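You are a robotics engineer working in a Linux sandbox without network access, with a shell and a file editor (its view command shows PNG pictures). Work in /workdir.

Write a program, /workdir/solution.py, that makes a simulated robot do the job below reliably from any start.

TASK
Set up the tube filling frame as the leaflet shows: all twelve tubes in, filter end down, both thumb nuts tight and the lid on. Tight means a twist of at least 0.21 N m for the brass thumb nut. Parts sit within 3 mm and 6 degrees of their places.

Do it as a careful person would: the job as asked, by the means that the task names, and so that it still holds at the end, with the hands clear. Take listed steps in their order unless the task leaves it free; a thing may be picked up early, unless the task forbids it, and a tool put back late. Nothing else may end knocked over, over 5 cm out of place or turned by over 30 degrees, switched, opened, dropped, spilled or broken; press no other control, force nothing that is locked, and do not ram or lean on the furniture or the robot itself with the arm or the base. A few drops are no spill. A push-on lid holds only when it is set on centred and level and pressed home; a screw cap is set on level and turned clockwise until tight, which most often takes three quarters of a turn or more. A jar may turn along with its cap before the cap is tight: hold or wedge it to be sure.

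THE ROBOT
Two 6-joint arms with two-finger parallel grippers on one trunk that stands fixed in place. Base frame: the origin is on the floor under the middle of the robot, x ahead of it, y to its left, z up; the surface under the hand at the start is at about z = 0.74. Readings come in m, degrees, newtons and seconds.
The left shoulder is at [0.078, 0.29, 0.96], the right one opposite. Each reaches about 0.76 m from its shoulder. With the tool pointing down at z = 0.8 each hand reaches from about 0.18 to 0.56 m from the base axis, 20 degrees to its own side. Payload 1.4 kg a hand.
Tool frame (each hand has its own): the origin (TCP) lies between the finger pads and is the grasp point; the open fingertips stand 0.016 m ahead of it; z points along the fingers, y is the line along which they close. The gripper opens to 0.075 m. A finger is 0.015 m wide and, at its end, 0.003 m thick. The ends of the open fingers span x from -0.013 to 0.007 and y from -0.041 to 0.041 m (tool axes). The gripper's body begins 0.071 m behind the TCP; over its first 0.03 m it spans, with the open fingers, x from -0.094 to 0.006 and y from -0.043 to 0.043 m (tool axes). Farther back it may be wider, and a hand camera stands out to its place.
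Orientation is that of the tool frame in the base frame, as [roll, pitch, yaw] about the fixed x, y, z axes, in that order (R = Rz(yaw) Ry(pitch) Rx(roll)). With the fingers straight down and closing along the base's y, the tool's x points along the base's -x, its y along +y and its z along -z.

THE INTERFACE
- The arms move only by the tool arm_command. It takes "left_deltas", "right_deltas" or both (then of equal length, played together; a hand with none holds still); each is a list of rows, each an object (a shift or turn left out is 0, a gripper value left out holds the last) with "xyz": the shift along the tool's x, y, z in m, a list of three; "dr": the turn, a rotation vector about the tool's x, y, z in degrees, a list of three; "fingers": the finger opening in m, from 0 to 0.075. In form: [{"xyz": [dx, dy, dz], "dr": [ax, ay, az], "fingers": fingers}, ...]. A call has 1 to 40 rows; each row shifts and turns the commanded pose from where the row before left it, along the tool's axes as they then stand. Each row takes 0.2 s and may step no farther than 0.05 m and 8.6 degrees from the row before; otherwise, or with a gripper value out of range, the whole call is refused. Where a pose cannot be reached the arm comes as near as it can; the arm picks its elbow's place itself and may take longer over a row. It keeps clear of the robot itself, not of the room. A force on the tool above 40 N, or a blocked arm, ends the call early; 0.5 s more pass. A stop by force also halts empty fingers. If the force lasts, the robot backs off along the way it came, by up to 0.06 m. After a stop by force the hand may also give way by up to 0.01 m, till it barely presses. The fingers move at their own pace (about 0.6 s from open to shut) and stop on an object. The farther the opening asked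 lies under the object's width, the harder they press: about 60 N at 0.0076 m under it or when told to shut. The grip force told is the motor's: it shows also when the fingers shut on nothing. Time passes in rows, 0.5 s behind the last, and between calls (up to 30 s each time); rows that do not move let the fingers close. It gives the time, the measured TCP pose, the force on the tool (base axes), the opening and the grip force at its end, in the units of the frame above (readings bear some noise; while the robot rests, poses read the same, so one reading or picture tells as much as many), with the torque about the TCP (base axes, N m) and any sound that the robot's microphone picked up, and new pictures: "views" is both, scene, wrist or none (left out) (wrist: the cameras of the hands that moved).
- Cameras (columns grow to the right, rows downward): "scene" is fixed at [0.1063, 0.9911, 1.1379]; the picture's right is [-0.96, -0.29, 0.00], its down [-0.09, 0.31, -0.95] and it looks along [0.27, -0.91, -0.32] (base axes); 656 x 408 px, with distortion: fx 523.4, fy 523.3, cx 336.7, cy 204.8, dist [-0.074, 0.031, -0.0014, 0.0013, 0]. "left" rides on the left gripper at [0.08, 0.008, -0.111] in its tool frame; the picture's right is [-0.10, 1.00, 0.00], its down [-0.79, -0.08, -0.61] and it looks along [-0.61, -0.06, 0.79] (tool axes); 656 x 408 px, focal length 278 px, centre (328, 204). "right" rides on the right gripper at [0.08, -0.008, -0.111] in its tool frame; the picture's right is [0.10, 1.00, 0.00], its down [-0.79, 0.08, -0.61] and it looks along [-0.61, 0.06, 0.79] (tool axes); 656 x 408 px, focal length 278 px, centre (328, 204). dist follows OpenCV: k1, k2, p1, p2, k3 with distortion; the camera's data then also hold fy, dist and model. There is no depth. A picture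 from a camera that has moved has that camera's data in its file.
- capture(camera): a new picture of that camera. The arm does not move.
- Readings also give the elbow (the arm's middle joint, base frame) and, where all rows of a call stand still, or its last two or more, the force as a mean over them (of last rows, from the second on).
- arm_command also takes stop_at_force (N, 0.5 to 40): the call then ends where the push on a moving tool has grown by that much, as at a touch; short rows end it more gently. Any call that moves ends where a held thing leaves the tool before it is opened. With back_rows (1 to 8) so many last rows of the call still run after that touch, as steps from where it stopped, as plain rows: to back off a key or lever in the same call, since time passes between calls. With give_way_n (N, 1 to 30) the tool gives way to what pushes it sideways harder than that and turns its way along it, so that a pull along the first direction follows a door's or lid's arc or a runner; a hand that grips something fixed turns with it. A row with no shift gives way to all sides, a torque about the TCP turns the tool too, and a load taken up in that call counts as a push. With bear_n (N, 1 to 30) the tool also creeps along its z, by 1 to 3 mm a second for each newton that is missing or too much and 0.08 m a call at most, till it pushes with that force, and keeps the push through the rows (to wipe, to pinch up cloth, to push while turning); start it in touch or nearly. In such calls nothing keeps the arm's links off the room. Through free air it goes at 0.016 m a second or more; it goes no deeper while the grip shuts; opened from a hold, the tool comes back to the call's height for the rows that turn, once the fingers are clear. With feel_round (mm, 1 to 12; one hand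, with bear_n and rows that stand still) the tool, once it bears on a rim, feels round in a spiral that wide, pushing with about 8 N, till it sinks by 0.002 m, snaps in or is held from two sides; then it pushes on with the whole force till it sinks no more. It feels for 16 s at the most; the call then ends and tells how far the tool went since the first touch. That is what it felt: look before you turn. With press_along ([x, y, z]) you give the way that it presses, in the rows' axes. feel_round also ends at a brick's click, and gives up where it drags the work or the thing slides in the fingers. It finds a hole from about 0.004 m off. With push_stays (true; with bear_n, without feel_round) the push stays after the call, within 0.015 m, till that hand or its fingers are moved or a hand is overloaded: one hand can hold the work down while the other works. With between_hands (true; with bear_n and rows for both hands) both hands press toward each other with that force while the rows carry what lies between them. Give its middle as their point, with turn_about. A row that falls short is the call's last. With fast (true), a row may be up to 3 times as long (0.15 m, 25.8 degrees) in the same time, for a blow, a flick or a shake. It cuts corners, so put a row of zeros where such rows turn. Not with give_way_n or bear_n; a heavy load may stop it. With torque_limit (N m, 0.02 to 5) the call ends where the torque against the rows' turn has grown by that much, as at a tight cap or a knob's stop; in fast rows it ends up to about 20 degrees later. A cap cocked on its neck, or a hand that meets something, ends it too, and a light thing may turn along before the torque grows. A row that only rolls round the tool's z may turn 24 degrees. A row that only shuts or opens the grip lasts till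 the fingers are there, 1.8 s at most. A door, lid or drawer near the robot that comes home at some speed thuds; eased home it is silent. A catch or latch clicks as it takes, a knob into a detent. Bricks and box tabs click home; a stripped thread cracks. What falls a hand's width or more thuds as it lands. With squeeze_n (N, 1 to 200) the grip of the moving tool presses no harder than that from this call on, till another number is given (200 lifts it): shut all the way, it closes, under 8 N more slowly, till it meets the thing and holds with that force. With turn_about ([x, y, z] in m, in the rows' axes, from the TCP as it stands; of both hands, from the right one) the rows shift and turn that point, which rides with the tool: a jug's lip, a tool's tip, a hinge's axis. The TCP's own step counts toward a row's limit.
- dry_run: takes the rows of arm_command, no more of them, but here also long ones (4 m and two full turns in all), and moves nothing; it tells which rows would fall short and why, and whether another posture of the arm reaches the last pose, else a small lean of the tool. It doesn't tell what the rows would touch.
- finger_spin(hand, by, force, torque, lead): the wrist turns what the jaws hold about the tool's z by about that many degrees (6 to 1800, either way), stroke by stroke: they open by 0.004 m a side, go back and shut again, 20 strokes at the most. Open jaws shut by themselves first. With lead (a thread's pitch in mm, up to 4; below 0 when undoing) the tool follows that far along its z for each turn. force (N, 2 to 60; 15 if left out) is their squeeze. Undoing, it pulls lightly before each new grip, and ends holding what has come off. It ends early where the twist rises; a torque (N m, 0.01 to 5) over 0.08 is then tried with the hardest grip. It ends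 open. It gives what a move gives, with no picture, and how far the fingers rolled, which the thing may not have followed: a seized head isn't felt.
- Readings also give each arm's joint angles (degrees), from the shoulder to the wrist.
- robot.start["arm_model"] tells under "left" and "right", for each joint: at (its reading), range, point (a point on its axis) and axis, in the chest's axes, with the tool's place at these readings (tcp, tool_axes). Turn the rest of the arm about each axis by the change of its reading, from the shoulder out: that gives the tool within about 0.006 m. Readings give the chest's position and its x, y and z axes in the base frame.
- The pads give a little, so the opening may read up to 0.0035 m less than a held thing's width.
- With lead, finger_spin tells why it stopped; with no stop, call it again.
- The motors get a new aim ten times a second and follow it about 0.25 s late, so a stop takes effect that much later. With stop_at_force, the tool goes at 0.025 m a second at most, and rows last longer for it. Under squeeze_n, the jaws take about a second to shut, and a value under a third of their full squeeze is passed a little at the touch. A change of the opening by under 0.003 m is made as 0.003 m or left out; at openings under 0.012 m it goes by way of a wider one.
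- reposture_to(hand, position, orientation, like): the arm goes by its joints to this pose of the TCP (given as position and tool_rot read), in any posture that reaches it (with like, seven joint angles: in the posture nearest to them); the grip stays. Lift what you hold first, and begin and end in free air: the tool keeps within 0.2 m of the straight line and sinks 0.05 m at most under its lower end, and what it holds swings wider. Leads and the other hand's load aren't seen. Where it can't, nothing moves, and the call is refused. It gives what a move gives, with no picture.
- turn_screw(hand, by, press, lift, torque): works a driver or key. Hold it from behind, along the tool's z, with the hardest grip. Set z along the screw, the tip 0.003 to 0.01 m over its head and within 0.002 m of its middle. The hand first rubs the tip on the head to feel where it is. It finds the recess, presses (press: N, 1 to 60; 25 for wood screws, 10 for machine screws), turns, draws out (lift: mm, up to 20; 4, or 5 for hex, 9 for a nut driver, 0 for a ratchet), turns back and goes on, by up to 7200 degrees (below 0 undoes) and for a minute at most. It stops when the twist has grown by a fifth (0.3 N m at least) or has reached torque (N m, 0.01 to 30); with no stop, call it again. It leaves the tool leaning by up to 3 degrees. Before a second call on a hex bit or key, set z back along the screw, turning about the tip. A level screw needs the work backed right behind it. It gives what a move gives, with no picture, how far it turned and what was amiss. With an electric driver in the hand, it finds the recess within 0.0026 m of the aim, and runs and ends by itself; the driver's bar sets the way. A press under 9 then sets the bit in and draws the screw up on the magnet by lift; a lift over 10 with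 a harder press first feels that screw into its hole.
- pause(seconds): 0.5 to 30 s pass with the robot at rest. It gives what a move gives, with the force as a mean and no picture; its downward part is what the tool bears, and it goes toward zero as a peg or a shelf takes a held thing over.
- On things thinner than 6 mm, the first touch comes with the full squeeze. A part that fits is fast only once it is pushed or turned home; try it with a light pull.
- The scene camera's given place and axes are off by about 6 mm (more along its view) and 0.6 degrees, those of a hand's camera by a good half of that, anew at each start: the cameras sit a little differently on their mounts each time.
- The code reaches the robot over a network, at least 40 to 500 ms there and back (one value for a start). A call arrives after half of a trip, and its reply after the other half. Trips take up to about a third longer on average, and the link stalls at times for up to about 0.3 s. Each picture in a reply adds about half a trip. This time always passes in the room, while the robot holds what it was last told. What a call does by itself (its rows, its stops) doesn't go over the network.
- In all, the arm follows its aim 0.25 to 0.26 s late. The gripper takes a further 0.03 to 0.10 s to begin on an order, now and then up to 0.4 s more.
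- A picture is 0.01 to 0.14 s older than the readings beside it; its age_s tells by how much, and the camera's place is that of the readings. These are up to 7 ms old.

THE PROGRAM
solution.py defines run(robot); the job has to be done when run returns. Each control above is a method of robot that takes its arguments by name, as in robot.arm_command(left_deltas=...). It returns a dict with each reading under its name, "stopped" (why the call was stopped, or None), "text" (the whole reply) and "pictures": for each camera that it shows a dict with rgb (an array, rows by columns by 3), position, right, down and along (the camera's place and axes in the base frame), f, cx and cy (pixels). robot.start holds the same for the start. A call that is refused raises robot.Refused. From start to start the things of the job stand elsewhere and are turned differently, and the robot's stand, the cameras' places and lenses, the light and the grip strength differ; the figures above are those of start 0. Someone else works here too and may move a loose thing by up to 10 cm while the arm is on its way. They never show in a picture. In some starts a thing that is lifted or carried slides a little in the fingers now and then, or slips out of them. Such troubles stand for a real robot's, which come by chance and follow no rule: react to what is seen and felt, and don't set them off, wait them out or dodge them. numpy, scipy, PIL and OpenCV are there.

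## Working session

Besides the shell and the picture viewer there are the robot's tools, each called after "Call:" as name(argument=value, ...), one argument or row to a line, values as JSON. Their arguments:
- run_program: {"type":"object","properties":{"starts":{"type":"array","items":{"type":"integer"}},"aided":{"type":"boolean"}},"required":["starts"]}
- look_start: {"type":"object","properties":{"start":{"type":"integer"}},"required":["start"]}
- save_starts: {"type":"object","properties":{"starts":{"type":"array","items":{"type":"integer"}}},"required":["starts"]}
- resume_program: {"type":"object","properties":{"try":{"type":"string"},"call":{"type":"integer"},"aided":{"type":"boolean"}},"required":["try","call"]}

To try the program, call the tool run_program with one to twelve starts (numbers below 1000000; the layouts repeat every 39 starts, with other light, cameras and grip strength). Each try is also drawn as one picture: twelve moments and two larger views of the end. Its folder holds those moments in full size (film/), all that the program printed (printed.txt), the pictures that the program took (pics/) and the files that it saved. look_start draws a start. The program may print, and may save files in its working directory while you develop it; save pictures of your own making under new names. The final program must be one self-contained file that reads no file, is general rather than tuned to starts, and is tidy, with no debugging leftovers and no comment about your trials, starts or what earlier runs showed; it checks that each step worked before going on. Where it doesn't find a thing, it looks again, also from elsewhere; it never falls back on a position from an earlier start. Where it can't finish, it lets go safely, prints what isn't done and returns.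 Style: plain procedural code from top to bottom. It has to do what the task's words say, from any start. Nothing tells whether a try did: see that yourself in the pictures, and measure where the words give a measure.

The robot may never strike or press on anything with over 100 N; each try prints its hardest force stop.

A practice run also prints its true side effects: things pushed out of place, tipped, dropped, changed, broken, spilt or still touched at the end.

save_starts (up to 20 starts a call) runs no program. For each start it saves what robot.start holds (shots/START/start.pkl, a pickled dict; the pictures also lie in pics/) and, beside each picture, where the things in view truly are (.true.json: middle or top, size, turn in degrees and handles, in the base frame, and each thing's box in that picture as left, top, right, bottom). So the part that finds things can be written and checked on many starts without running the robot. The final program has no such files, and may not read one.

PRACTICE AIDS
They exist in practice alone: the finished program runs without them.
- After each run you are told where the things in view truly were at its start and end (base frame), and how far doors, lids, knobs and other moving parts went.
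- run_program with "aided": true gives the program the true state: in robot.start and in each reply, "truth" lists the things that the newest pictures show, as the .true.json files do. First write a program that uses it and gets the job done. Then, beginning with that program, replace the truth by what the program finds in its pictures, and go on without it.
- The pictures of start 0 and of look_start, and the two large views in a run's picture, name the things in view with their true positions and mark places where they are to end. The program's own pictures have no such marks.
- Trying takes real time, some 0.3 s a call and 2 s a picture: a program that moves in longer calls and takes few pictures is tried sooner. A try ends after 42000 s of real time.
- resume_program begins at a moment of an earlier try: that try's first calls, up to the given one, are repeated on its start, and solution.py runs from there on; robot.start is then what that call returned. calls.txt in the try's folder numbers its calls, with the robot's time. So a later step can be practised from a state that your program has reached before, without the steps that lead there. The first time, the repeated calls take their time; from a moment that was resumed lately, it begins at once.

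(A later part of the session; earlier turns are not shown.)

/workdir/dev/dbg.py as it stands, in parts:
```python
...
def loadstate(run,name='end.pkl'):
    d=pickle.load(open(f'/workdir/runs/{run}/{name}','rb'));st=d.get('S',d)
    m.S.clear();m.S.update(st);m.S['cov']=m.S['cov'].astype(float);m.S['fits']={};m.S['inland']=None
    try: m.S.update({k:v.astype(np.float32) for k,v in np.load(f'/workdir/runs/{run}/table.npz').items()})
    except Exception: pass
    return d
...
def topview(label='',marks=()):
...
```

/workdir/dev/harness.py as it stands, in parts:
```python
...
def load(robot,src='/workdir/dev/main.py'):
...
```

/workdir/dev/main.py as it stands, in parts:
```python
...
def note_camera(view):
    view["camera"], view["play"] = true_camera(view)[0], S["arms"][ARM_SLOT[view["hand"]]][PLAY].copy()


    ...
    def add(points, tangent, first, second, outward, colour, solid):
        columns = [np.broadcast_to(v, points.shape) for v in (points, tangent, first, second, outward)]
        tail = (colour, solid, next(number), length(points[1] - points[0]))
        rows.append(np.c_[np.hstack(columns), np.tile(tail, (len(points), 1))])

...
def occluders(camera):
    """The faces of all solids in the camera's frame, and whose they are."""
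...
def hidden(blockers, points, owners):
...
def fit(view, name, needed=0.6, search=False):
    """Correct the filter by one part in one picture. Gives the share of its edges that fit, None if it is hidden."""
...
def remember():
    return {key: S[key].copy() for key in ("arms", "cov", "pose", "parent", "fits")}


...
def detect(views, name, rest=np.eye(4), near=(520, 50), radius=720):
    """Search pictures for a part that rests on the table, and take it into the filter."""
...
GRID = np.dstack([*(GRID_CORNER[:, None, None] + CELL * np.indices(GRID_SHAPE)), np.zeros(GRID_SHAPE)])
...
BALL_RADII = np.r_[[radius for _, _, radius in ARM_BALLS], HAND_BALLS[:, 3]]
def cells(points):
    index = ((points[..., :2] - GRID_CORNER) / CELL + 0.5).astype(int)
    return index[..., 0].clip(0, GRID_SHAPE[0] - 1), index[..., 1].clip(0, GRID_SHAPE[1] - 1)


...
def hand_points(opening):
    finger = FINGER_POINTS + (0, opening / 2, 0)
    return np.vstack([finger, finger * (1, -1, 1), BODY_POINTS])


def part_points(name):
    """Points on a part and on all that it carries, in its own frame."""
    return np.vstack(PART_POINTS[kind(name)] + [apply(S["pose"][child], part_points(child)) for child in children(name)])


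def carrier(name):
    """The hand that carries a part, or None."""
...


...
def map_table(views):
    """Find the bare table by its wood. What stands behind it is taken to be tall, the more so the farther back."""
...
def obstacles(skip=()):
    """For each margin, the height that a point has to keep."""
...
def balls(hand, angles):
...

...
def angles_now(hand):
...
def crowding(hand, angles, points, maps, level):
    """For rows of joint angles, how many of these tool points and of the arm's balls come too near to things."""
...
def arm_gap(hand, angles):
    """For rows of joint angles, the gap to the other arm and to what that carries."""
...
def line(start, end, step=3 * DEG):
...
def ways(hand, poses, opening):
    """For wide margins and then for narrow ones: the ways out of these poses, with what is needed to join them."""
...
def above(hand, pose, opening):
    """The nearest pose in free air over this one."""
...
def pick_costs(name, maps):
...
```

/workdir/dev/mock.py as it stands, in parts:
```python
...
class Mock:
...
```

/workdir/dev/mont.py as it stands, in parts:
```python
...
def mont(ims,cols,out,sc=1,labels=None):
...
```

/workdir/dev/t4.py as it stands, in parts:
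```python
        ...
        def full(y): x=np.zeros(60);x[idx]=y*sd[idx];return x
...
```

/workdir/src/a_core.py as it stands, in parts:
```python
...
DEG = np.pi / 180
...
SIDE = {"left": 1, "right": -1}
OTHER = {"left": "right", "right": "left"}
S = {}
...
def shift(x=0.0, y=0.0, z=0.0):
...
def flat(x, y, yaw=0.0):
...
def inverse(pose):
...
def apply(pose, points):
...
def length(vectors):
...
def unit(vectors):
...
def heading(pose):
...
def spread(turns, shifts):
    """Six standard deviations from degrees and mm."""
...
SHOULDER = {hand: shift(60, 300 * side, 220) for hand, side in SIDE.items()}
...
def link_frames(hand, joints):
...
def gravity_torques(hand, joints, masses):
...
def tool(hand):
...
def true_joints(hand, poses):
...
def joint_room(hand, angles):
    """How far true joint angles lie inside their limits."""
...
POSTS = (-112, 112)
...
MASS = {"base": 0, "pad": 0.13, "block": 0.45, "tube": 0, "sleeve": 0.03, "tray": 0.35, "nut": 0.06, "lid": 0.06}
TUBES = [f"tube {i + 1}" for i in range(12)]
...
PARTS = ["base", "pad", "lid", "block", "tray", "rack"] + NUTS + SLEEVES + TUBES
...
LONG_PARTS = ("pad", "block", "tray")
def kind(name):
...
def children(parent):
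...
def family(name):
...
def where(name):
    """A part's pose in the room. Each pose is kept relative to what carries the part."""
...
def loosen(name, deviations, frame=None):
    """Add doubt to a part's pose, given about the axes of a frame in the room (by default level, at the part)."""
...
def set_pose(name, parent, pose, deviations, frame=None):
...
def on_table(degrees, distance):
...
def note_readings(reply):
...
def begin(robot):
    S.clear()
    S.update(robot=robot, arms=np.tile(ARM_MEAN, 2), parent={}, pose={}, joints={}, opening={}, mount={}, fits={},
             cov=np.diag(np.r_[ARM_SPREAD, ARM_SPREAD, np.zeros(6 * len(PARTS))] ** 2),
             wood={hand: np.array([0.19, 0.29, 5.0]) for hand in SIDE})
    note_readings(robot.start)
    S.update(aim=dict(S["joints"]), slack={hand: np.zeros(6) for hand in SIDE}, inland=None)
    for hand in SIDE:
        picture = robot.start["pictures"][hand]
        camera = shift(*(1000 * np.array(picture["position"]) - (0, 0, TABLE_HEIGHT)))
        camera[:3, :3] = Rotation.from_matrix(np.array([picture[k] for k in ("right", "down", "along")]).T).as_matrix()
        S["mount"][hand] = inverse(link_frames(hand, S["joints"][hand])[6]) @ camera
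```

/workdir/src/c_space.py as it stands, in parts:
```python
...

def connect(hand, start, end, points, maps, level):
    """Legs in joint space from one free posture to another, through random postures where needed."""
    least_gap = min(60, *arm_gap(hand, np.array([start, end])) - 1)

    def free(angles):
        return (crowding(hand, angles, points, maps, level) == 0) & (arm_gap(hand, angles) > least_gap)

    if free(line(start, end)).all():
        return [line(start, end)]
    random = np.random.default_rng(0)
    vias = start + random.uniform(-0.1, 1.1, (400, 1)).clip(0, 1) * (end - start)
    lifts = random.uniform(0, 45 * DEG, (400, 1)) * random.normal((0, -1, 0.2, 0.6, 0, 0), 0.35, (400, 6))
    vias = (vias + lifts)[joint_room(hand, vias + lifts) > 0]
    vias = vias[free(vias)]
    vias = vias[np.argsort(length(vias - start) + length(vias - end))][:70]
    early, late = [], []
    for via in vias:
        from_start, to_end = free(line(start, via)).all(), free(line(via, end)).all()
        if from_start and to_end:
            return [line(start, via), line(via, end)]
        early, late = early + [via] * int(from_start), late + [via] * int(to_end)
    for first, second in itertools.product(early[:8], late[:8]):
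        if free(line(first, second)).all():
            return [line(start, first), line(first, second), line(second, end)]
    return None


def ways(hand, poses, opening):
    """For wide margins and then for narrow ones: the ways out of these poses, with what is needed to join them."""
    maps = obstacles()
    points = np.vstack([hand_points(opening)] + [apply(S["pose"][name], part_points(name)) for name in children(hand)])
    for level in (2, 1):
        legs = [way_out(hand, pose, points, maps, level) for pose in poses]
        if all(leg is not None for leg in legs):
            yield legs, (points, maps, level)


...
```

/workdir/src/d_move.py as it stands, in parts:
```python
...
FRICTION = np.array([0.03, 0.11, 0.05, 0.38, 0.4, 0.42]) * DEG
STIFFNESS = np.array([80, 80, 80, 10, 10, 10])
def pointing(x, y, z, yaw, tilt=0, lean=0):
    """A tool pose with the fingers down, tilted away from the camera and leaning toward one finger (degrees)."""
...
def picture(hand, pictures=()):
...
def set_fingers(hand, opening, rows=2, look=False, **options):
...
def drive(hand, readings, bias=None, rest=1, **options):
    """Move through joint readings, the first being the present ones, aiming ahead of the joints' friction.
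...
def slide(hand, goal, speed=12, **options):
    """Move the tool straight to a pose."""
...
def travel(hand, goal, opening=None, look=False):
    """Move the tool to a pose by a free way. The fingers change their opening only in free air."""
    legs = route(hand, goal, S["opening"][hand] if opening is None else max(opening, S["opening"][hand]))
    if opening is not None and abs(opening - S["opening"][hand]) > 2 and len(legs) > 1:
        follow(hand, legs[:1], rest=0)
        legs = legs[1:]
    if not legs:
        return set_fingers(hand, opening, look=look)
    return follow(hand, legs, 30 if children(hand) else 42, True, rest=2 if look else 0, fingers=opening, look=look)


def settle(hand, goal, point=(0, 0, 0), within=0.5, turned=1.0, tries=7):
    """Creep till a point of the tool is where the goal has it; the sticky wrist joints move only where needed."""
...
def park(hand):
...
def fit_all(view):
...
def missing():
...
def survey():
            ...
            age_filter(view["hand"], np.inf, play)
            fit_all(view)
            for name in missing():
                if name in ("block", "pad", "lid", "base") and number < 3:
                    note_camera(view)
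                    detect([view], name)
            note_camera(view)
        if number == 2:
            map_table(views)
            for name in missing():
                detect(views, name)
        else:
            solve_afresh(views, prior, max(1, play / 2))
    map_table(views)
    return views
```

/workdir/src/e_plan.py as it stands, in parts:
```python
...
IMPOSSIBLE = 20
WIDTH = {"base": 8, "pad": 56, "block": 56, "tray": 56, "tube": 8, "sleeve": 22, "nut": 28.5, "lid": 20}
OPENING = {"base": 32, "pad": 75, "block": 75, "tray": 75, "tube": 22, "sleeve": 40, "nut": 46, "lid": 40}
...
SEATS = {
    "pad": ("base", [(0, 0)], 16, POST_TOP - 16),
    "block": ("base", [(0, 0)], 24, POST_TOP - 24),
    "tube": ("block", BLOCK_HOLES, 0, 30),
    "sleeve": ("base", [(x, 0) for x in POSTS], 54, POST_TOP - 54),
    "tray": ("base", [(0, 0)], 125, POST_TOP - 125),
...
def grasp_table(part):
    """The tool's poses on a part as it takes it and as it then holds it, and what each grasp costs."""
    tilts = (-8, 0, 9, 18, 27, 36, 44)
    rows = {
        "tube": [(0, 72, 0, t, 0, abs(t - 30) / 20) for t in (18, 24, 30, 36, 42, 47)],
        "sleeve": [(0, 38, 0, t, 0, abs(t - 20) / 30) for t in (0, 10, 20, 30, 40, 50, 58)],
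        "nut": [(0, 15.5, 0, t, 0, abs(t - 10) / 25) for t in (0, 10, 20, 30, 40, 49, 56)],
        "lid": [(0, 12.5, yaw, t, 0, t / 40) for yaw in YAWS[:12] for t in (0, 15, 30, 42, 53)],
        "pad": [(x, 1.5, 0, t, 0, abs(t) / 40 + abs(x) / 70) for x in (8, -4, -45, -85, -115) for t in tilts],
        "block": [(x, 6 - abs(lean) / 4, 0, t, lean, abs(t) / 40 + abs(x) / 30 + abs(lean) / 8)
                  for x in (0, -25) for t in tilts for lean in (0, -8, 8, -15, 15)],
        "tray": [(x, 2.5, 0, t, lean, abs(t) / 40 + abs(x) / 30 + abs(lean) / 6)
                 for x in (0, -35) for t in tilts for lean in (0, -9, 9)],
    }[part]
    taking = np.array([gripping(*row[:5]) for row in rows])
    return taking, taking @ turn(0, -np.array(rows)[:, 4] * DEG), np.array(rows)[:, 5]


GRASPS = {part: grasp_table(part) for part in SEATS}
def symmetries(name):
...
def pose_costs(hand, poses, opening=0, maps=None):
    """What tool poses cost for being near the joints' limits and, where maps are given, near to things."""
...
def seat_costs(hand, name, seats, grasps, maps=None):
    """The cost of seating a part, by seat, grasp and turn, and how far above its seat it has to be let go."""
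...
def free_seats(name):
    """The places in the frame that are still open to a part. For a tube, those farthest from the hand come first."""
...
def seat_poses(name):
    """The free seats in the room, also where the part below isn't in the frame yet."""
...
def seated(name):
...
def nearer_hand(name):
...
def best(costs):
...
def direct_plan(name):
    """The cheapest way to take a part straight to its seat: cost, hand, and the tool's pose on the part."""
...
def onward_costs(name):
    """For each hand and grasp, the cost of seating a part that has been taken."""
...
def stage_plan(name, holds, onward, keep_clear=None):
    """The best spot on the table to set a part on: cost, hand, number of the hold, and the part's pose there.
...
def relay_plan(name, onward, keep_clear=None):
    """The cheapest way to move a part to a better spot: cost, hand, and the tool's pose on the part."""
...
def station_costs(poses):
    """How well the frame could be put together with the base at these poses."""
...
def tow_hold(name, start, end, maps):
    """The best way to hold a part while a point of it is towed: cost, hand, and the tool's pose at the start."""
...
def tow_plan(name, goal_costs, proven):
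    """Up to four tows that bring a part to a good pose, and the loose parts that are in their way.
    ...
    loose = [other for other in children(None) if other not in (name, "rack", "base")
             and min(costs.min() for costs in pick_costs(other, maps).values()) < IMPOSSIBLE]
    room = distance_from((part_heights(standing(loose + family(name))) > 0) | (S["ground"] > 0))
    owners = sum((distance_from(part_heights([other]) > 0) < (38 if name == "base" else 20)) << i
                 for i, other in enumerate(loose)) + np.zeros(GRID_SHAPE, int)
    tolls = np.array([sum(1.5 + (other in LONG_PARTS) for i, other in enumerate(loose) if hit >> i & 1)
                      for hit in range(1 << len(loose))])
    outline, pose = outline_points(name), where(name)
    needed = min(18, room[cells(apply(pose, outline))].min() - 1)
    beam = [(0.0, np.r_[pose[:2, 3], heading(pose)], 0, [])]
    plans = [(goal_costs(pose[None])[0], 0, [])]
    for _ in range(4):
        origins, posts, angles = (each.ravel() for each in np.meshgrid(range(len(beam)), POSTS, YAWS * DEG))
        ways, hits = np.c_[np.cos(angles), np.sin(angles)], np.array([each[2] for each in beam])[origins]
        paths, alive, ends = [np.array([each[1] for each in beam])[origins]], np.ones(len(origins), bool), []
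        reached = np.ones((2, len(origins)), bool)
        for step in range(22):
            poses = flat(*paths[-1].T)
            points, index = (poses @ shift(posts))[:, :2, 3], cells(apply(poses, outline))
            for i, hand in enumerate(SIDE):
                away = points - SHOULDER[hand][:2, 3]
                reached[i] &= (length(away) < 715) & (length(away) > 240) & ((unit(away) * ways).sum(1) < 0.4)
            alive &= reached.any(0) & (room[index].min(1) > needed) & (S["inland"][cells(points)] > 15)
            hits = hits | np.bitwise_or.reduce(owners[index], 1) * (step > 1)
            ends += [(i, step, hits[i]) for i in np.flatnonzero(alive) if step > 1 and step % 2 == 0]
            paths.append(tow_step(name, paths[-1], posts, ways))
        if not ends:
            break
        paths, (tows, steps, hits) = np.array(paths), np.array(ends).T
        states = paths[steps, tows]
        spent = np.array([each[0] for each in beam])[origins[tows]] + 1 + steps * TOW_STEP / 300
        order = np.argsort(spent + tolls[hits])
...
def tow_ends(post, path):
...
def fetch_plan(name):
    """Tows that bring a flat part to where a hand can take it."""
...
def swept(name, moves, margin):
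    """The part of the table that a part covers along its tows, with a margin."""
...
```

View /workdir/v/m.png

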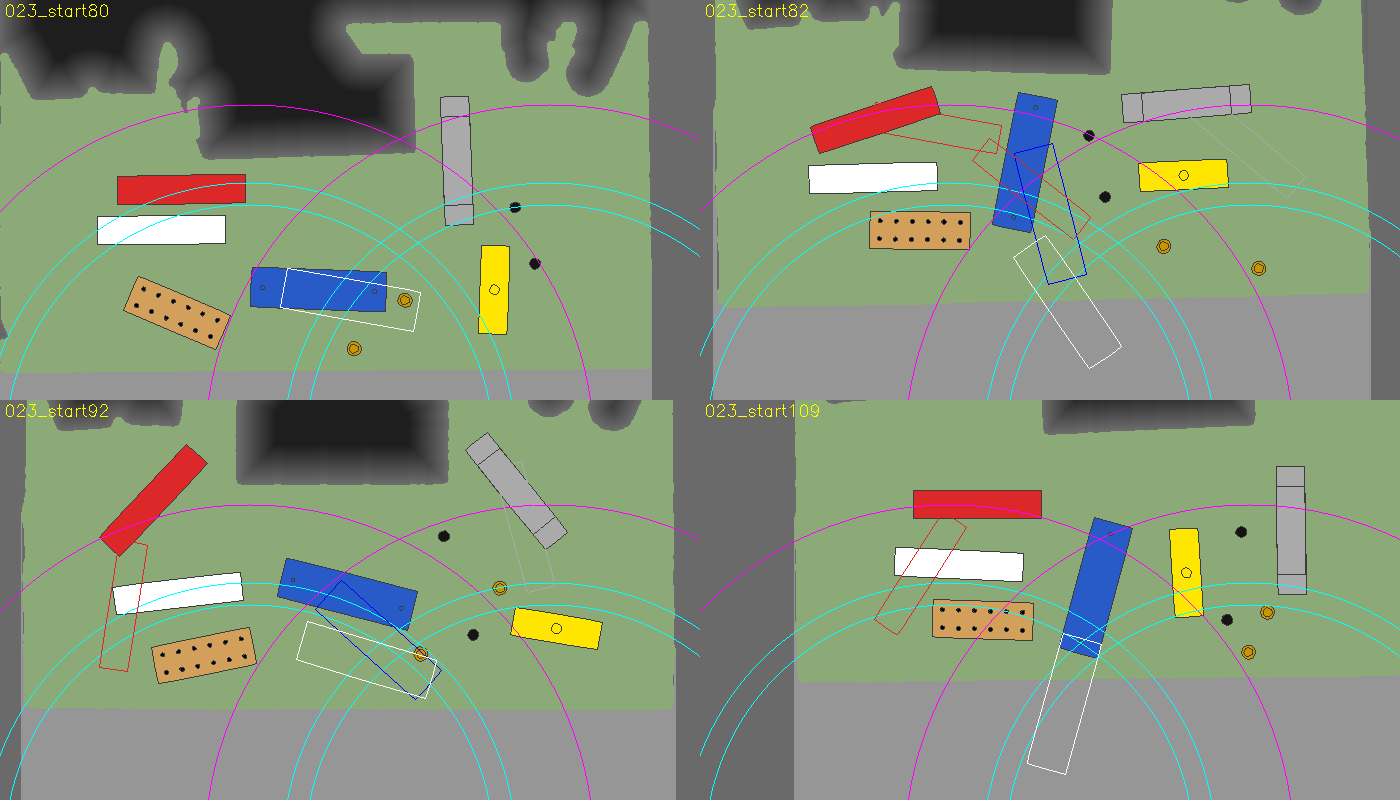

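```bash
cd /workdir && python3 - <<'E'
p='/workdir/src/e_plan.py';s=open(p).read()
s=s.replace('''            alive &= reached.any(0) & (room[index].min(1) > needed) & (S["inland"][cells(points)] > 15)
''','''            pulled = ((points - poses[:, :2, 3]) * ways).sum(1) > -45
            alive &= reached.any(0) & pulled & (room[index].min(1) > needed) & (S["inland"][index].min(1) > least_inland)
''')
s=s.replace('''    needed = min(18, room[cells(apply(pose, outline))].min() - 1)
''','''    needed = min(18, room[cells(apply(pose, outline))].min() - 1)
    least_inland = min(-15, S["inland"][cells(apply(pose, outline))].min() - 1)
''')
open(p,'w').write(s)
E
cat > src/f_watch.py <<'E'
# ---------------------------------------------------------------- keeping track of the parts

SURE = 0.6


def rest_poses(name):
    """The ways a part can lie on the table, the proper one first."""
    return [np.eye(4)]


def refit(view, name, deviations, needed=0.66):
    """Fit a part that may have shifted a little."""
    before = remember()
    loosen(name, deviations)
    if (fit(view, name, needed, search=True) or 0) >= needed:
        return True
    S.update(before)
    return False


def observe(view):
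    """Correct the filter by a picture. Notes which parts it shows in their places, and which it should have shown."""
    for name in children("left") + children("right"):
        loosen(name, spread(0.25, 0.25))
    shares = fit_all(view)
    note_camera(view)
    for name, share in shares.items():
        if share is None or share >= SURE:
            continue
        pose = where(name)
        if S["parent"][name] in SIDE:
            shares[name] = float(refit(view, name, spread(4, 4)))
        elif S["parent"][name] is None and length(pose[:3, 3] - view["camera"][:3, 3]) < 520:
            if refit(view, name, on_table(3, 4)) or share < 0.4 and detect([view], name, resting(name), pose[:2, 3], 130):
                shares.update({member: fit(view, member) for member in family(name)})
            elif share < 0.35:
                S["doubted"].add(name)
    view["shown"] = {name for name, share in shares.items() if share is not None and share >= SURE}
    view["hidden"] = {name for name, share in shares.items() if share is None}
    S["doubted"] -= view["shown"]
    return view


def resting(name):
    """How a part on the table lies, without its place and heading."""
    pose = where(name)
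    return min(rest_poses(name), key=lambda rest: length(rest[2, :3] - pose[2, :3]))


def viewpoint(hand, points, owners=()):
    """A free pose from which this hand's camera has these points near and in plain sight, and its cost."""
    random, maps, count = S["random"], obstacles(), 1500
    centre, shoulder = points.mean(0), SHOULDER[hand][:3, 3]
    azimuth = np.arctan2(*(centre - shoulder)[1::-1]) / DEG
    poses = pointing(0, 0, 0, azimuth + random.uniform(-85, 85, count), random.uniform(-25, 40, count))
    cameras = poses @ S["mount"][hand]
    rays = unit(np.c_[random.uniform((-0.8, -0.55), (0.8, -0.12), (count, 2)), np.ones(count)])
    distances = random.uniform(200, 520, count)
    poses[:, :3, 3] = centre - apply(cameras, (rays * distances[:, None])[:, None])[:, 0]
    local = apply(inverse(poses @ S["mount"][hand]), points)
    right, down = (local[..., :2] / np.maximum(local[..., 2:], 1)).transpose(2, 0, 1)
    framed = (abs(right) < 1.1) & (down > -0.68) & (down < np.minimum(0.7 * abs(right) - 0.1, 0.4))
    angles = true_joints(hand, poses)
    costs = distances / 100 + 8 * (1 - framed.mean(1)) + pose_costs(hand, poses) + 0.3 * length(angles - angles_now(hand))
    chosen = np.argsort(costs)[:400]
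    chosen = chosen[(costs[chosen] < IMPOSSIBLE) & (arm_gap(hand, angles[chosen]) > 75)]
    chosen = chosen[crowding(hand, angles[chosen], hand_points(0), maps, 2) == 0][:40]
    centres, found = balls(OTHER[hand], angles_now(OTHER[hand])), [(np.inf, None)]
    for i in chosen:
        camera = poses[i] @ S["mount"][hand]
        sight = np.linspace(camera[:3, 3], points, 15)[:-2]
        covered = (length(sight[:, :, None] - centres) < 0.8 * BALL_RADII).any((0, 2))
        faces = occluders(camera)
        faces = [each[~np.isin(faces[2] // 10, [PARTS.index(name) for name in owners])] for each in faces]
        covered |= hidden(faces, local[i], np.full(len(points), -1))
        found.append((costs[i] + 8 * covered.mean() + random.uniform(0, 0.7), poses[i]))
    return min(found, key=lambda each: each[0])


def look_at(points, owners=(), hands=SIDE):
    """Take a picture of some points with the free hand that sees them better."""
    options = [(*viewpoint(hand, points, owners), hand) for hand in hands if not children(hand)]
    _, pose, hand = min(options, key=lambda option: option[0])
    if pose is None:
        raise RuntimeError("no place to look from")
    return observe(travel(hand, pose, 0, look=True))


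def look_at_part(name, hands=SIDE):
    return look_at(apply(where(name), part_points(name)[::11]), family(name), hands)


def forget(name):
    for member in family(name)[::-1]:
        S["last"][member] = where(member)[:3, 3]
        del S["pose"][member], S["parent"][member]
        S["doubted"].discard(member)


def search(name):
    """Find a part that isn't where it was thought to be: near its last place first, then all over the table."""
    centre, views = S["last"].get(name, np.array([480.0, 50, 0])), []
    for radius in (60, 110, 110, 160, 220, 300, 700, 700, 700, 700, 700, 700):
        spots = GRID[::10, ::10][(S["inland"][::10, ::10] > 0)]
        spots = spots[length(spots[:, :2] - centre[:2]) < max(radius, length(spots[:, :2] - centre[:2]).min() + 60)]
        middle = spots[S["random"].integers(len(spots))] if radius > 150 else spots.mean(0)
        views = views[-5:] + [look_at(spots[length(spots - middle) < 120])]
        for rest in rest_poses(name):
            if len(views) > 1 and detect(views, name, rest, centre[:2], radius + 60):
                S["doubted"].discard(name)
                return
    raise RuntimeError(f"the {kind(name)} is nowhere to be seen")


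def locate(name):
    """Make sure of where a part on the table is."""
    for _ in range(2):
        if name in look_at_part(name)["shown"]:
            return
    if children(name):
        S["last"][name] = where(name)[:3, 3]
    else:
        forget(name)
    search(name)


def clear_doubts():
    for name in missing():
        search(name)
    while S["doubted"]:
        locate(S["doubted"].pop())


E
cat > src/g_job.py <<'E'
# ---------------------------------------------------------------- handling

SQUEEZE = {"base": 200, "pad": 200, "block": 200, "tray": 200, "tube": 4, "sleeve": 20, "nut": 20, "lid": 20}


def make_room(hand, poses):
    """Park the other hand if it is near these poses."""
    angles = true_joints(hand, np.array(poses))
    if arm_gap(hand, np.vstack([line(angles_now(hand), angles[0]), angles])).min() < 100:
        park(OTHER[hand])


def approach(hand, name, offset, opening):
    """Go over a pose given on a part, and look. Gives whether the part is still as it was thought to be."""
    expected, root = where(name), S["parent"][name] or name
    make_room(hand, [expected @ offset])
    view = observe(travel(hand, above(hand, expected @ offset, opening), opening, look=True))
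    if not view["shown"] & {name, root}:
        locate(root)
    points = part_points(name)
    return length(apply(where(name), points) - apply(expected, points)).max() < 8


def come_down(hand, goal, within=0.8):
    travel(hand, shift(0, 0, 12) @ goal)
    settle(hand, shift(0, 0, 12) @ goal, within=within)
    slide(hand, goal, 6)


def grip(hand, name):
    """Shut the fingers, and check by their opening that the part is between them."""
    set_fingers(hand, 0, 6, squeeze_n=SQUEEZE[kind(name)])
    if not -4.5 < S["opening"][hand] - WIDTH[kind(name)] < 3:
        gap = S["opening"][hand]
        set_fingers(hand, OPENING[kind(name)], 4)
        raise RuntimeError(f"the fingers met {gap:.0f} mm instead of the {kind(name)}")


def pick(hand, name, grasp):
    """Take a part and lift it clear. Gives whether it was still there to be taken."""
    if not approach(hand, name, grasp, OPENING[kind(name)]):
        return False
    come_down(hand, where(name) @ grasp)
    grip(hand, name)
    held = inverse(tool(hand)) @ where(name)
    held[1, 3] = (held @ grasp)[1, 3] * 0 + held[1, 3] - (held @ shift(0, 0, grasp[2, 3]) @ shift(grasp[0, 3]))[1, 3]
    lean = abs(np.arcsin(grasp[2, 1])) / DEG
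    set_pose(name, hand, tool(hand) @ held, spread((1, 1, 1 + lean), (1, 0.7 + lean / 4, 1)), tool(hand))
    slide(hand, shift(0, 0, 30 if kind(name) == "tube" else 15) @ tool(hand), 8, afresh=MASS[kind(name)] > 0.1)
    check_hold(hand, name, travel(hand, above(hand, tool(hand), S["opening"][hand]), look=True))
    return True


def check_hold(hand, name, view):
    observe(view)
    if S["opening"][hand] < WIDTH[kind(name)] - 5 or name not in view["shown"] | view["hidden"]:
        raise RuntimeError(f"the {kind(name)} doesn't sit in the hand as it should")
    return view


def let_go(hand, name, parent, pose, deviations):
    """Open the fingers, draw back, and look whether the part is at this pose."""
    set_fingers(hand, OPENING[kind(name)] - 3 * (kind(name) == "tube"), 4)
    set_pose(name, parent, pose, deviations)
    view = observe(travel(hand, above(hand, tool(hand), S["opening"][hand]), look=True))
    for _ in range(2):
        if name not in view["shown"]:
            view = look_at_part(name)
    if name not in view["shown"]:
        forget(name)
        raise RuntimeError(f"the {kind(name)} isn't where it was let go")


def put_on_table(hand, name, onward, keep_clear=None):
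    _, _, _, spot = stage_plan(name, {hand: (inverse(S["pose"][name])[None], np.zeros(1))}, onward, keep_clear)
    if spot is None:
        raise RuntimeError(f"no room to set the {kind(name)} down")
    goal = spot @ inverse(S["pose"][name])
    make_room(hand, [goal])
    check_hold(hand, name, travel(hand, above(hand, goal, S["opening"][hand]), look=True))
    goal = spot @ inverse(S["pose"][name])
    come_down(hand, shift(0, 0, -1.5) @ goal, 1.5)
    pose = where(name)
    let_go(hand, name, None, flat(pose[0, 3], pose[1, 3], heading(pose)), on_table(2, 2))


def hole_points(name):
    """The points of a part that have to meet a post or a hole."""
    return np.array([(x, 0.0, 0.0) for x in (POSTS if name in LONG_PARTS else (0,))])


def seat_errors(name, seat):
    """How far a held part's hole points are from its seat: sideways and upward."""
    misses = apply(where(name), hole_points(name)) - apply(where(SEATS[kind(name)][0]) @ seat, hole_points(name))
    return length(misses[:, :2]).max(), misses[:, 2].max()


def line_up(hand, name, seat, height, nudge=(0, 0)):
    """Bring a held part over its seat, by pictures."""
    support = SEATS[kind(name)][0]
    for attempt in range(5):
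        goal = shift(*nudge, height) @ where(support) @ seat @ inverse(S["pose"][name])
        settle(hand, goal, S["pose"][name][:3, 3], 0.3, 0.35 if name in LONG_PARTS else 1.2)
        check_hold(hand, name, picture(hand))
        if name in LONG_PARTS and attempt == 0:
            watch_over(hand, name)
        if seat_errors(name, inverse(where(support)) @ shift(*nudge) @ where(support) @ seat)[0] < 0.6:
            return


def watch_over(hand, name):
    """Look at a held part and the posts with the other hand."""
    points = apply(where("base"), [(x, 0, z) for x in POSTS for z in (60, 100, 140, 165)])
    if "base" not in look_at(points, ("base", name), [OTHER[hand]])["shown"]:
        locate("base")


def thread(hand, name, seat):
    """Start a held part onto its posts or into its hole; where it stands on the edge, lift it and try beside."""
    support, _, _, depth = SEATS[kind(name)]
    for attempt in range(9):
        angle = 2.4 * attempt
        line_up(hand, name, seat, depth + 4, 0.55 * np.sqrt(max(attempt - 1, 0)) * np.array([np.cos(angle), np.sin(angle)]))
        start = tool(hand)
        slide(hand, shift(0, 0, depth - 8 - seat_errors(name, seat)[1]) @ start, 2.5, rest=2)
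        loosen(name, spread(1, 2))
        check_hold(hand, name, picture(hand))
        sideways, height = seat_errors(name, seat)
        if sideways < 3 and height < depth - 4:
            return
        slide(hand, shift(0, 0, depth + 6 - height) @ tool(hand), 4, afresh=True)
    raise RuntimeError(f"the {kind(name)} doesn't go onto its place")


def put_in_frame(hand, name):
    """Seat a held part. Gives False if this hold doesn't allow it."""
    support, _, _, depth = SEATS[kind(name)]
    costs, drops = seat_costs(hand, name, seat_poses(name), inverse(S["pose"][name])[None], obstacles())
    if costs.min() >= IMPOSSIBLE:
        return False
    place, _, spin = best(costs)
    seat, drop = free_seats(name)[place] @ symmetries(name)[spin], drops[best(costs)]

    def goal(height):
        return shift(0, 0, height) @ where(support) @ seat @ inverse(S["pose"][name])

    make_room(hand, [goal(0), goal(depth)])
    view = check_hold(hand, name, travel(hand, above(hand, goal(depth + 8), S["opening"][hand]), look=True))
    if not view["shown"] & {"base", support} and name not in LONG_PARTS:
        watch_over(hand, name)
    travel(hand, goal(depth + 8))
    thread(hand, name, seat)
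    slide(hand, shift(0, 0, drop - 1 - seat_errors(name, seat)[1]) @ tool(hand), 7)
    let_go(hand, name, support, where(support) @ seat, spread((0.3, 0.3, 0.3), (0.4, 0.4, 1.5)))
    return True


def tow(name, post, way, path):
    """Tow a flat part by a fingertip in its post hole, or the base by its post."""
    start, end = tow_ends(post, path)
    _, hand, hold = tow_hold(name, start, end, obstacles(family(name)))
    if hand is None:
        raise RuntimeError(f"no hand can tow the {kind(name)}")
    hold = inverse(where(name)) @ hold
    make_room(hand, [shift(*(end - start)) @ where(name) @ hold])
    if not approach(hand, name, shift(0, 0, 6) @ hold, OPENING["base"] * (name == "base")):
        return
    begin_at = where(name) @ hold
    if name == "base":
        come_down(hand, begin_at)
        grip(hand, name)
        haul(hand, shift(*(end - start)) @ tool(hand))
    else:
        come_down(hand, shift(*-way) @ begin_at, 0.6)
        slide(hand, shift(0, 0, -4 - 9 * length(begin_at[:2, 2])) @ tool(hand), 3)
        slide(hand, shift(*(end - start + 5 * way)) @ tool(hand), 9)
        slide(hand, shift(0, 0, 22) @ tool(hand), 6, afresh=True)
    set_pose(name, None, flat(*path[-1]), on_table(8, 14))
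    view = observe(travel(hand, above(hand, tool(hand), S["opening"][hand]), look=True))
    if name not in view["shown"]:
        locate(name)


def haul(hand, goal):
    """With a post in the fingers, ease that end of the base off the table and walk it to a pose."""
    start, weight = tool(hand), [(6, (0, 0, 0), 1.1)]
    joints = S["joints"][hand]
    bias = S["aim"][hand] - S["slack"][hand] - joints - gravity_torques(hand, joints, weight) / STIFFNESS
    drive(hand, np.tile(joints, (7, 1)), bias)
    distance = length(goal[:3, 3] - start[:3, 3])
    for _ in range(int(distance / 20) + 8):
        left = (goal[:3, 3] - tool(hand)[:3, 3]) @ unit(goal[:3, 3] - start[:3, 3])
        if left < 5 or length(S["reply"][hand + "_contact_force"]) > 30:
            break
        share = min(1, 1 - (left - 25) / distance)
        slide(hand, shift(*(share * (goal - start)[:2, 3]), 3) @ start, 8, rest=0)
    slide(hand, shift(0, 0, start[2, 3] - tool(hand)[2, 3]) @ tool(hand), 8, rest=0)
    drive(hand, np.tile(S["joints"][hand], (7, 1)), np.zeros(6))
    set_fingers(hand, OPENING["base"], 4)


def tow_or_clear(name, moves, blockers):
    """Take the first step of a plan of tows: set aside what is in its way, else tow."""
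    if not blockers:
        return tow(name, *moves[0])
    other = blockers[0]
    keep_clear = swept(name, moves, 60 if name == "base" else 25)
    onward = onward_costs(other) if name != "base" else {hand: GRASPS[kind(other)][2] for hand in SIDE}
    _, hand, grasp = relay_plan(other, onward, keep_clear)
    if hand is None:
        raise RuntimeError(f"the {kind(other)} can't be set aside")
    if pick(hand, other, grasp):
        put_on_table(hand, other, onward, keep_clear)


def station_base():
    """One step toward having the base where the hands can work on it. Gives whether it is there."""
    moves, blockers = tow_plan("base", station_costs, lambda pose, maps: 0)
    if moves:
        tow_or_clear("base", moves, blockers)
    return not moves


def advance(name):
    """One step toward having a part in the frame. Gives whether it is there."""
    hand = carrier(name)
    if hand:
        if not put_in_frame(hand, name):
            put_on_table(hand, name, onward_costs(name))
        return seated(name)
    cost, hand, grasp = direct_plan(name)
    if cost > 6 and kind(name) != "tube":
        relay_cost, *relay = relay_plan(name, onward_costs(name))
        if cost >= IMPOSSIBLE and relay[0] is not None:
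            cost, (hand, grasp) = relay_cost * 0, relay
    if cost < IMPOSSIBLE:
        pick(hand, name, grasp)
    elif name in LONG_PARTS:
        moves, blockers = fetch_plan(name)
        if not moves:
            raise RuntimeError(f"the {name} is out of reach")
        tow_or_clear(name, moves, blockers)
    else:
        raise RuntimeError(f"the {kind(name)} is out of reach")
    return False


def recover():
    """After a mishap: give up what has left the fingers, and bring both hands into free air."""
    for hand in SIDE:
        for name in children(hand):
            if S["opening"][hand] < WIDTH[kind(name)] - 5 or "left the tool" in (S["reply"]["stopped"] or ""):
                forget(name)
        travel(hand, above(hand, tool(hand), S["opening"][hand]))


def persist(step, *arguments):
    """Repeat a step till it tells that it is done, recovering from mishaps."""
    mishaps = 0
    for _ in range(24):
        try:
            if mishaps:
                recover()
            clear_doubts()
            if step(*arguments):
                return
        except RuntimeError as mishap:
            mishaps += 1
            if mishaps > 4:
                raise
    raise RuntimeError("the work doesn't come to an end")


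def next_tube():
    shoulder = SHOULDER[nearer_hand("rack")][:3, 3]
    return min((name for name in TUBES if not seated(name)), key=lambda name: length(where(name)[:3, 3] - shoulder))
E
python3 - <<'E'
p='/workdir/src/a_core.py';s=open(p).read()
s=s.replace('''slack={hand: np.zeros(6) for hand in SIDE}, inland=None)''','''slack={hand: np.zeros(6) for hand in SIDE}, inland=None, doubted=set(), last={},
             random=np.random.default_rng(0))''')
open(p,'w').write(s)
p='/workdir/src/g_job.py';s=open(p).read()
s=s.replace('''    held[1, 3] = (held @ grasp)[1, 3] * 0 + held[1, 3] - (held @ shift(0, 0, grasp[2, 3]) @ shift(grasp[0, 3]))[1, 3]
''','''    held[1, 3] -= (held @ grasp)[1, 3]
''')
s=s.replace('''    if cost > 6 and kind(name) != "tube":
        relay_cost, *relay = relay_plan(name, onward_costs(name))
        if cost >= IMPOSSIBLE and relay[0] is not None:
            cost, (hand, grasp) = relay_cost * 0, relay
    if cost < IMPOSSIBLE:
''','''    if cost >= IMPOSSIBLE:
        _, hand, grasp = relay_plan(name, onward_costs(name))
    if hand:
''')
s=s.replace('''        except RuntimeError as mishap:
            mishaps += 1
''','''        except RuntimeError as mishap:
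            print("Trying again:", mishap)
            mishaps += 1
''')
s=s.replace('''            if mishaps:
                recover()
            clear''','''            if shaken:
                shaken = recover()
            clear''').replace("    mishaps = 0\n    for _ in range(24)","    mishaps, shaken = 0, False\n    for _ in range(24)").replace("            mishaps += 1\n","            mishaps, shaken = mishaps + 1, True\n")
open(p,'w').write(s)
p='/workdir/src/d_move.py';s=open(p).read()
s=s.replace('''    if not legs:
        return set_fingers''','''    if not legs:
        return set_fingers''')
s=s.replace('''    map_table(views)
    return views
''','''    map_table(views)


''')
open(p,'w').write(s)
E
cd dev && cat > sim.py <<'E'
"""kinematic dry run of the whole job on a saved survey"""
import sys,build
from dbg import *
from mock import Mock
import types,traceback
def dry(run,verbose=0,tubes=True):
    loadstate(run);R=Mock(m,0);S=m.S;S.update(robot=R,doubted=set(),last={},random=np.random.default_rng(0))
    for h in m.SIDE:
        P=m.link_frames(h,S['joints'][h])[6];R.r[h+'_position']=list((P[:3,3]+(0,0,740))/1000);R.r[h+'_tool_rot']=list(m.Rotation.from_matrix(P[:3,:3]).as_euler('xyz',degrees=True));R.r[h+'_opening']=0
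    m.FRICTION[:]=0;m.STIFFNESS[:]=10**8;m.note_readings(R.r);S['aim']=dict(S['joints']);S['slack']={h:np.zeros(6) for h in m.SIDE}
    log=[]
    m.make_view=lambda h,p:dict(hand=h)
    def observe(v): v.update(shown=set(m.PARTS),hidden=set());return v
    m.observe=observe
    def grip(h,n): R.r[h+'_opening']=m.WIDTH[m.kind(n)]/1000;S['opening'][h]=m.WIDTH[m.kind(n)]
    m.grip=grip
    def wrap(name,f):
        o=ORIG.setdefault(name,getattr(m,name))
        def g(*a,**k):
            r=o(*a,**k);t=f(r,*a)
            if t: log.append(t)
            return r
        setattr(m,name,g)
    wrap('tow',lambda r,n,p,w,pa:f'tow:{n}{len(pa)*12-12}')
    wrap('put_on_table',lambda r,h,n,*a:f'stage:{h[0]}{n}')
    wrap('put_in_frame',lambda r,h,n:r and m.kind(n)!='tube' and f'{h[0]}:{n}'+(f'(drop{S["drop"]:.0f})' if S.get("drop") else ''))
    o=ORIG.setdefault('let_go',m.let_go)
    def let_go(h,n,par,pose,dev): S['drop']=max(0,round(m.where(n)[2,3]-pose[2,3]));return o(h,n,par,pose,dev)
    m.let_go=let_go
    t=time.time();ims=[topview(run)];ok=True
    try:
        m.persist(m.station_base);log.append(f'st{m.station_costs(m.where("base")[None])[0]:.1f}');b=m.where('base');ims=None
        for n in ['pad','block']+['tube']*12+m.SLEEVES+['tray']+m.NUTS+['lid']:
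            m.persist(m.advance,m.next_tube() if n=='tube' else n)
            if n in m.NUTS and hasattr(m,'stroke_plan'):
                h,poses=m.stroke_plan(n)[1:];log.append(f'{h[0]}{len(poses)}');S['pose'][n][2,3]=134
    except Exception as e:
        ok=False;log.append(f'FAIL {n if "n" in dir() else ""} {e}')
        if verbose or not isinstance(e,RuntimeError): traceback.print_exc()
    print(run,f'{time.time()-t:.0f}s {R.calls}c',' '.join(log),flush=True)
    fin=topview(run);pickle.dump({k:v for k,v in S.items() if k!='robot'},open('/tmp/simend.pkl','wb'));b=m.where('base');loadstate(run)
    return topview(run,[('base',b,(255,255,255))]) if ok else fin
ORIG={}
if __name__=='__main__':
    mont([dry(r,len(sys.argv)==2) for r in sys.argv[1:]],2,'/workdir/v/m.png')
E
python3 sim.py 023_start80 023_start82 023_start92 023_start109
```

```text
Trying again: no free way for the right hand
Trying again: no free way for the right hand
Trying again: no free way for the right hand
Trying again: no free way for the right hand
Trying again: no free way for the right hand
023_start80 27s 247c stage:rnut 1 tow:base48 st1.6 l:pad(drop47) l:block r:sleeve 1 l:sleeve 2 FAIL tray no free way for the right hand
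Trying again: no free way for the left hand
Trying again: no free way for the left hand
Trying again: no free way for the left hand
Trying again: no free way for the left hand
Trying again: no free way for the left hand
023_start82 27s 84c tow:base168 tow:base120 tow:base96 st3.8 stage:lblock tow:pad240 l:pad(drop17) FAIL block no free way for the left hand
023_start92 38s 332c stage:rnut 1 tow:base144 tow:base96 st2.1 stage:lblock tow:pad240 l:pad(drop17) l:block r:sleeve 1 l:sleeve 2 tow:tray96 r:tray r:nut 1 r:nut 2 r:lid
Trying again: the block can't be set aside
Trying again: the block can't be set aside
Trying again: the block can't be set aside
Trying again: the block can't be set aside
Trying again: the block can't be set aside
023_start109 35s 56c stage:rlid tow:base48 tow:base96 tow:base168 st6.8 FAIL pad the block can't be set aside
```

```bash
cd /workdir/dev && cat > t18.py <<'E'
import sys
from sim import *
o=m.route
def route(h,g,op):
    try: return o(h,g,op)
    except RuntimeError:
        print('from',m.tool(h)[:3,3],np.degrees(m.angles_now(h)),'to',g[:3,3],np.degrees(m.true_joints(h,g)),m.children(h),'other',m.tool(m.OTHER[h])[:3,3])
        for (a,b),sp in m.ways(h,(m.tool(h),g),op):
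            L=m.line(a[-1],b[-1]);print(sp[2],len(a),len(b),m.crowding(h,L,*sp),m.arm_gap(h,L).round())
        raise ValueError
m.route=route
mont([dry(r) for r in sys.argv[1:]],2,'/workdir/v/m.png')
E
python3 t18.py 023_start80 023_start82 2>&1 | grep -v '^  \|Trace\|During\|^$'; python3 - <<'E'
import sys;sys.path.insert(0,'/workdir/dev')
from dbg import *
loadstate('023_start80');m.S['pose']['base']=m.flat(380,120,np.pi/2)
mp=m.obstacles();T,H,C=m.GRASPS['pad']
c,d=m.seat_costs('left','pad',m.seat_poses('pad'),H,mp)
print(c[0].min(1).reshape(5,-1));print(d[0,np.arange(35),c[0].argmin(1)].reshape(5,-1));print(m.pick_costs('pad',mp)['left'].min(1).reshape(5,-1))
E
```

```text
RuntimeError: no free way for the right hand
ValueError
from [ 633.03 -115.17  105.18] [19.84 65.42 41.65 39.91 10.   14.71] to [366.29 115.9  194.56] [ 49.4   38.38  69.08  41.95 -19.4  -27.04] ['tray'] other [229.98 439.99 270.01]
2 2 1 [  0  21  79 115  93  55  21   2   0   0   2  12  10  21   0] [475. 466. 457. 447. 438. 429. 404. 379. 354. 330. 307. 286. 266. 248. 232.]
1 1 1 [ 0  0 49 81 66 32  8  0  0  0  0  2  0  0  0] [475. 466. 457. 447. 438. 429. 405. 380. 355. 331. 308. 286. 266. 248. 232.]
023_start80 24s 239c stage:rnut 1 tow:base48 st1.6 l:pad(drop47) l:block r:sleeve 1 l:sleeve 2 FAIL tray 
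RuntimeError: no free way for the left hand
ValueError
from [467.78 108.38 107.57] [-27.52  43.71  74.43  61.83   9.23  85.37] to [398. 324. 102.] [ 11.73  22.66 110.69  47.31  -0.26 -78.25] [] other [289.01 -92.61 236.94]
2 1 1 [  0   0   0   0   9  38  71 106 131 148 164 160 142 120  92  70  50  33  24  15   6   4  11  14  19  26  26  23  17  13   9   6   0   0   0   0   0   0   0   1   2   6
 235. 238. 240. 242. 245. 245. 243. 241. 240. 238. 237. 237. 237. 237. 238. 240. 242. 244. 247. 251. 255. 259. 264.]
1 1 1 [ 0  0  0  0  0  1 17 43 65 84 80 62 48 31 18 10  6  0  0  0  0  0  0  0  0  1  1  1  1  1  0  0  0  0  0  0  0  0  0  0  0  0  0  0  0  0  0  0  0  0  0  0  0  0  0  0] [113. 118. 122. 126. 130. 134. 138. 142. 146. 150. 154. 158. 162. 166. 170. 174. 178. 181. 185. 188. 192. 195. 199. 202. 206. 209. 212. 216. 219. 222. 225. 228. 232.
 235. 238. 240. 242. 245. 245. 243. 241. 240. 238. 237. 237. 237. 237. 238. 240. 242. 244. 247. 251. 255. 259. 264.]
023_start82 18s 76c tow:base168 tow:base120 tow:base96 st3.8 stage:lblock tow:pad240 l:pad(drop17) FAIL block 
[[21.74  2.75  1.64  2.46 21.46 21.41 21.46]
 [ 2.81  1.08  1.71  2.42  2.6  21.24 21.46]
 [ 0.81  1.05  1.28  1.55  1.8   3.07 21.75]
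 [ 0.84  0.98  2.5  21.65 21.67 21.61  3.2 ]
 [ 2.9   2.92  3.    2.83  2.84  2.68  2.49]]
[[12 60 30 48  6  6  6]
 [54 18 30 48 48  6  6]
 [12 12 18 24 30 60  6]
 [12 12 48  6  6  6 60]
 [60 60 60 54 54 48 36]]
[[22.73 22.7  23.05  2.29 22.28 22.59 22.88]
 [22.76 22.72 20.9  22.14 22.31 22.6  22.94]
 [23.51 23.59 22.84 23.   23.33 23.77 24.1 ]
 [22.19 23.52 23.68 23.94 24.2  24.46 24.87]
 [24.18 23.86 24.04 24.18 24.39 24.9  26.35]]
```

View /workdir/v/m.png

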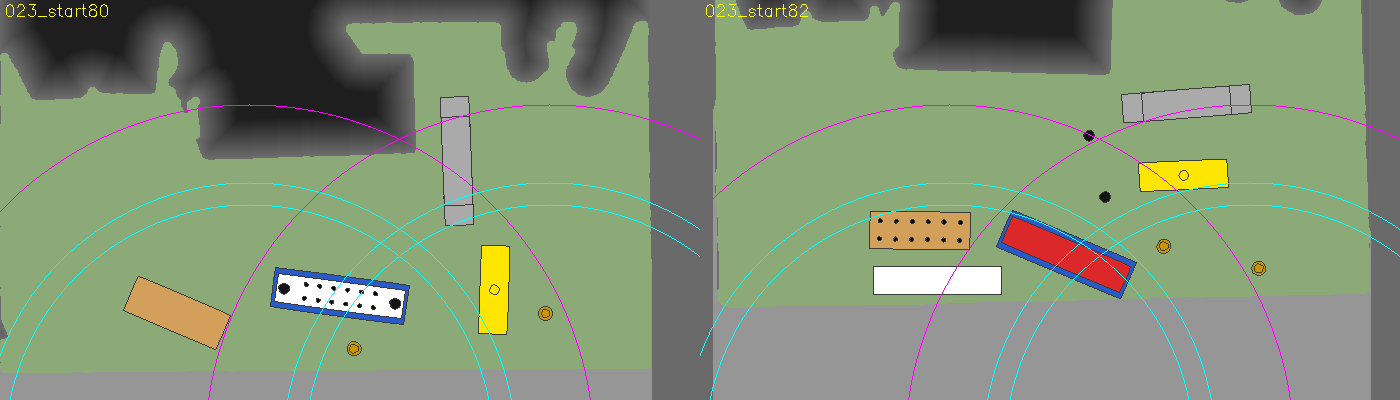

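```bash
cd /workdir && python3 - <<'E'
p='/workdir/src/c_space.py';s=open(p).read()
old=s[s.index('def connect('):s.index('def ways(')]
new='''def connect(hand, start, end, points, maps, level):
    """Legs in joint space from one free posture to another, found by growing a random tree from each."""
    least_gap = min(60, *arm_gap(hand, np.array([start, end])) - 1)

    def free(first, second):
        angles = line(first, second, 2 * DEG)
        return all((crowding(hand, some, points, maps, level) == 0).all() and (arm_gap(hand, some) > least_gap).all()
                   for some in (angles[::-5], angles))

    def nearest(tree, angles):
        return tree[length((np.array([way[-1] for way in tree]) - angles) * (1, 1, 1, 0.6, 0.5, 0.3)).argmin()]

    trees, random = ([[start]], [[end]]), np.random.default_rng(0)
    way = [start, end] if free(start, end) else None
    for attempt in range(0 if way else 900):
        target = start + random.uniform(-0.2, 1.2) * (end - start) + random.normal((0, -0.4, 0, 0, 0, 0), 0.3)
        target[3] = np.pi - random.uniform(-10, 55) * DEG - target[1] - target[2]
        branch = nearest(trees[attempt % 2], target)
        target = branch[-1] + (target - branch[-1]) * min(1, random.uniform(0.1, 0.9) / length(target - branch[-1]))
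        if joint_room(hand, target) > 0 and free(branch[-1], target):
            trees[attempt % 2].append(branch + [target])
            other = nearest(trees[1 - attempt % 2], target)
            if free(target, other[-1]):
                way = (branch + [target] + other[::-1])[::-1 if attempt % 2 else 1]
                break
    legs = []
    while way and len(way) > 1:
        last = next((i for i in range(len(way) - 1, 1, -1) if free(way[0], way[i])), 1)
        legs, way = legs + [line(way[0], way[last])], way[last:]
    return legs


'''
s=s.replace(old,new);open(p,'w').write(s)
p='/workdir/src/e_plan.py';s=open(p).read()
s=s.replace("for x in (8, -4, -45, -85, -115)","for x in (2, -45, -85, -115)").replace("for x in (0, -25) for t","for x in (2, -25) for t")
open(p,'w').write(s)
E
cd dev; python3 sim.py 023_start80 023_start82 023_start109 | grep -v Trying; python3 - <<'E'
import sys;sys.path.insert(0,'/workdir/dev')
from dbg import *
m.S.update(pickle.load(open('/tmp/simend.pkl','rb')))
mv,bl=m.fetch_plan('pad');print(bl)
pk=m.pick_costs('block',m.obstacles());print(np.sort(pk['left'].min(1))[:10])
on=m.onward_costs('block');print({h:c.min() for h,c in on.items()})
print(m.relay_plan('block',on)[:2])
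mont([topview('',[('pad',m.flat(*x),(0,0,255)) for p,w,pa in mv for x in pa[::4]])],1,'/workdir/v/m.png')
E
```

```text
023_start80 14s 36c stage:rnut 1 tow:base48 st1.6 tow:pad24 FAIL pad no free air over the left hand's goal
023_start82 26s 341c tow:base168 tow:base120 tow:base96 st3.8 stage:lblock tow:pad240 l:pad(drop17) l:block r:sleeve 1 l:sleeve 2 tow:tray192 r:tray r:nut 1 l:nut 2 r:lid
023_start109 31s 56c stage:rlid tow:base48 tow:base96 tow:base168 st6.8 FAIL pad the block can't be set aside
['block']
[3.57 3.69 3.76 3.77 3.81 3.92 3.93 3.94 4.05 4.1 ]
{'left': np.float64(3.0911648339241338), 'right': np.float64(2.6120061917960276)}
(np.float64(5.917490534578432), 'left')
```

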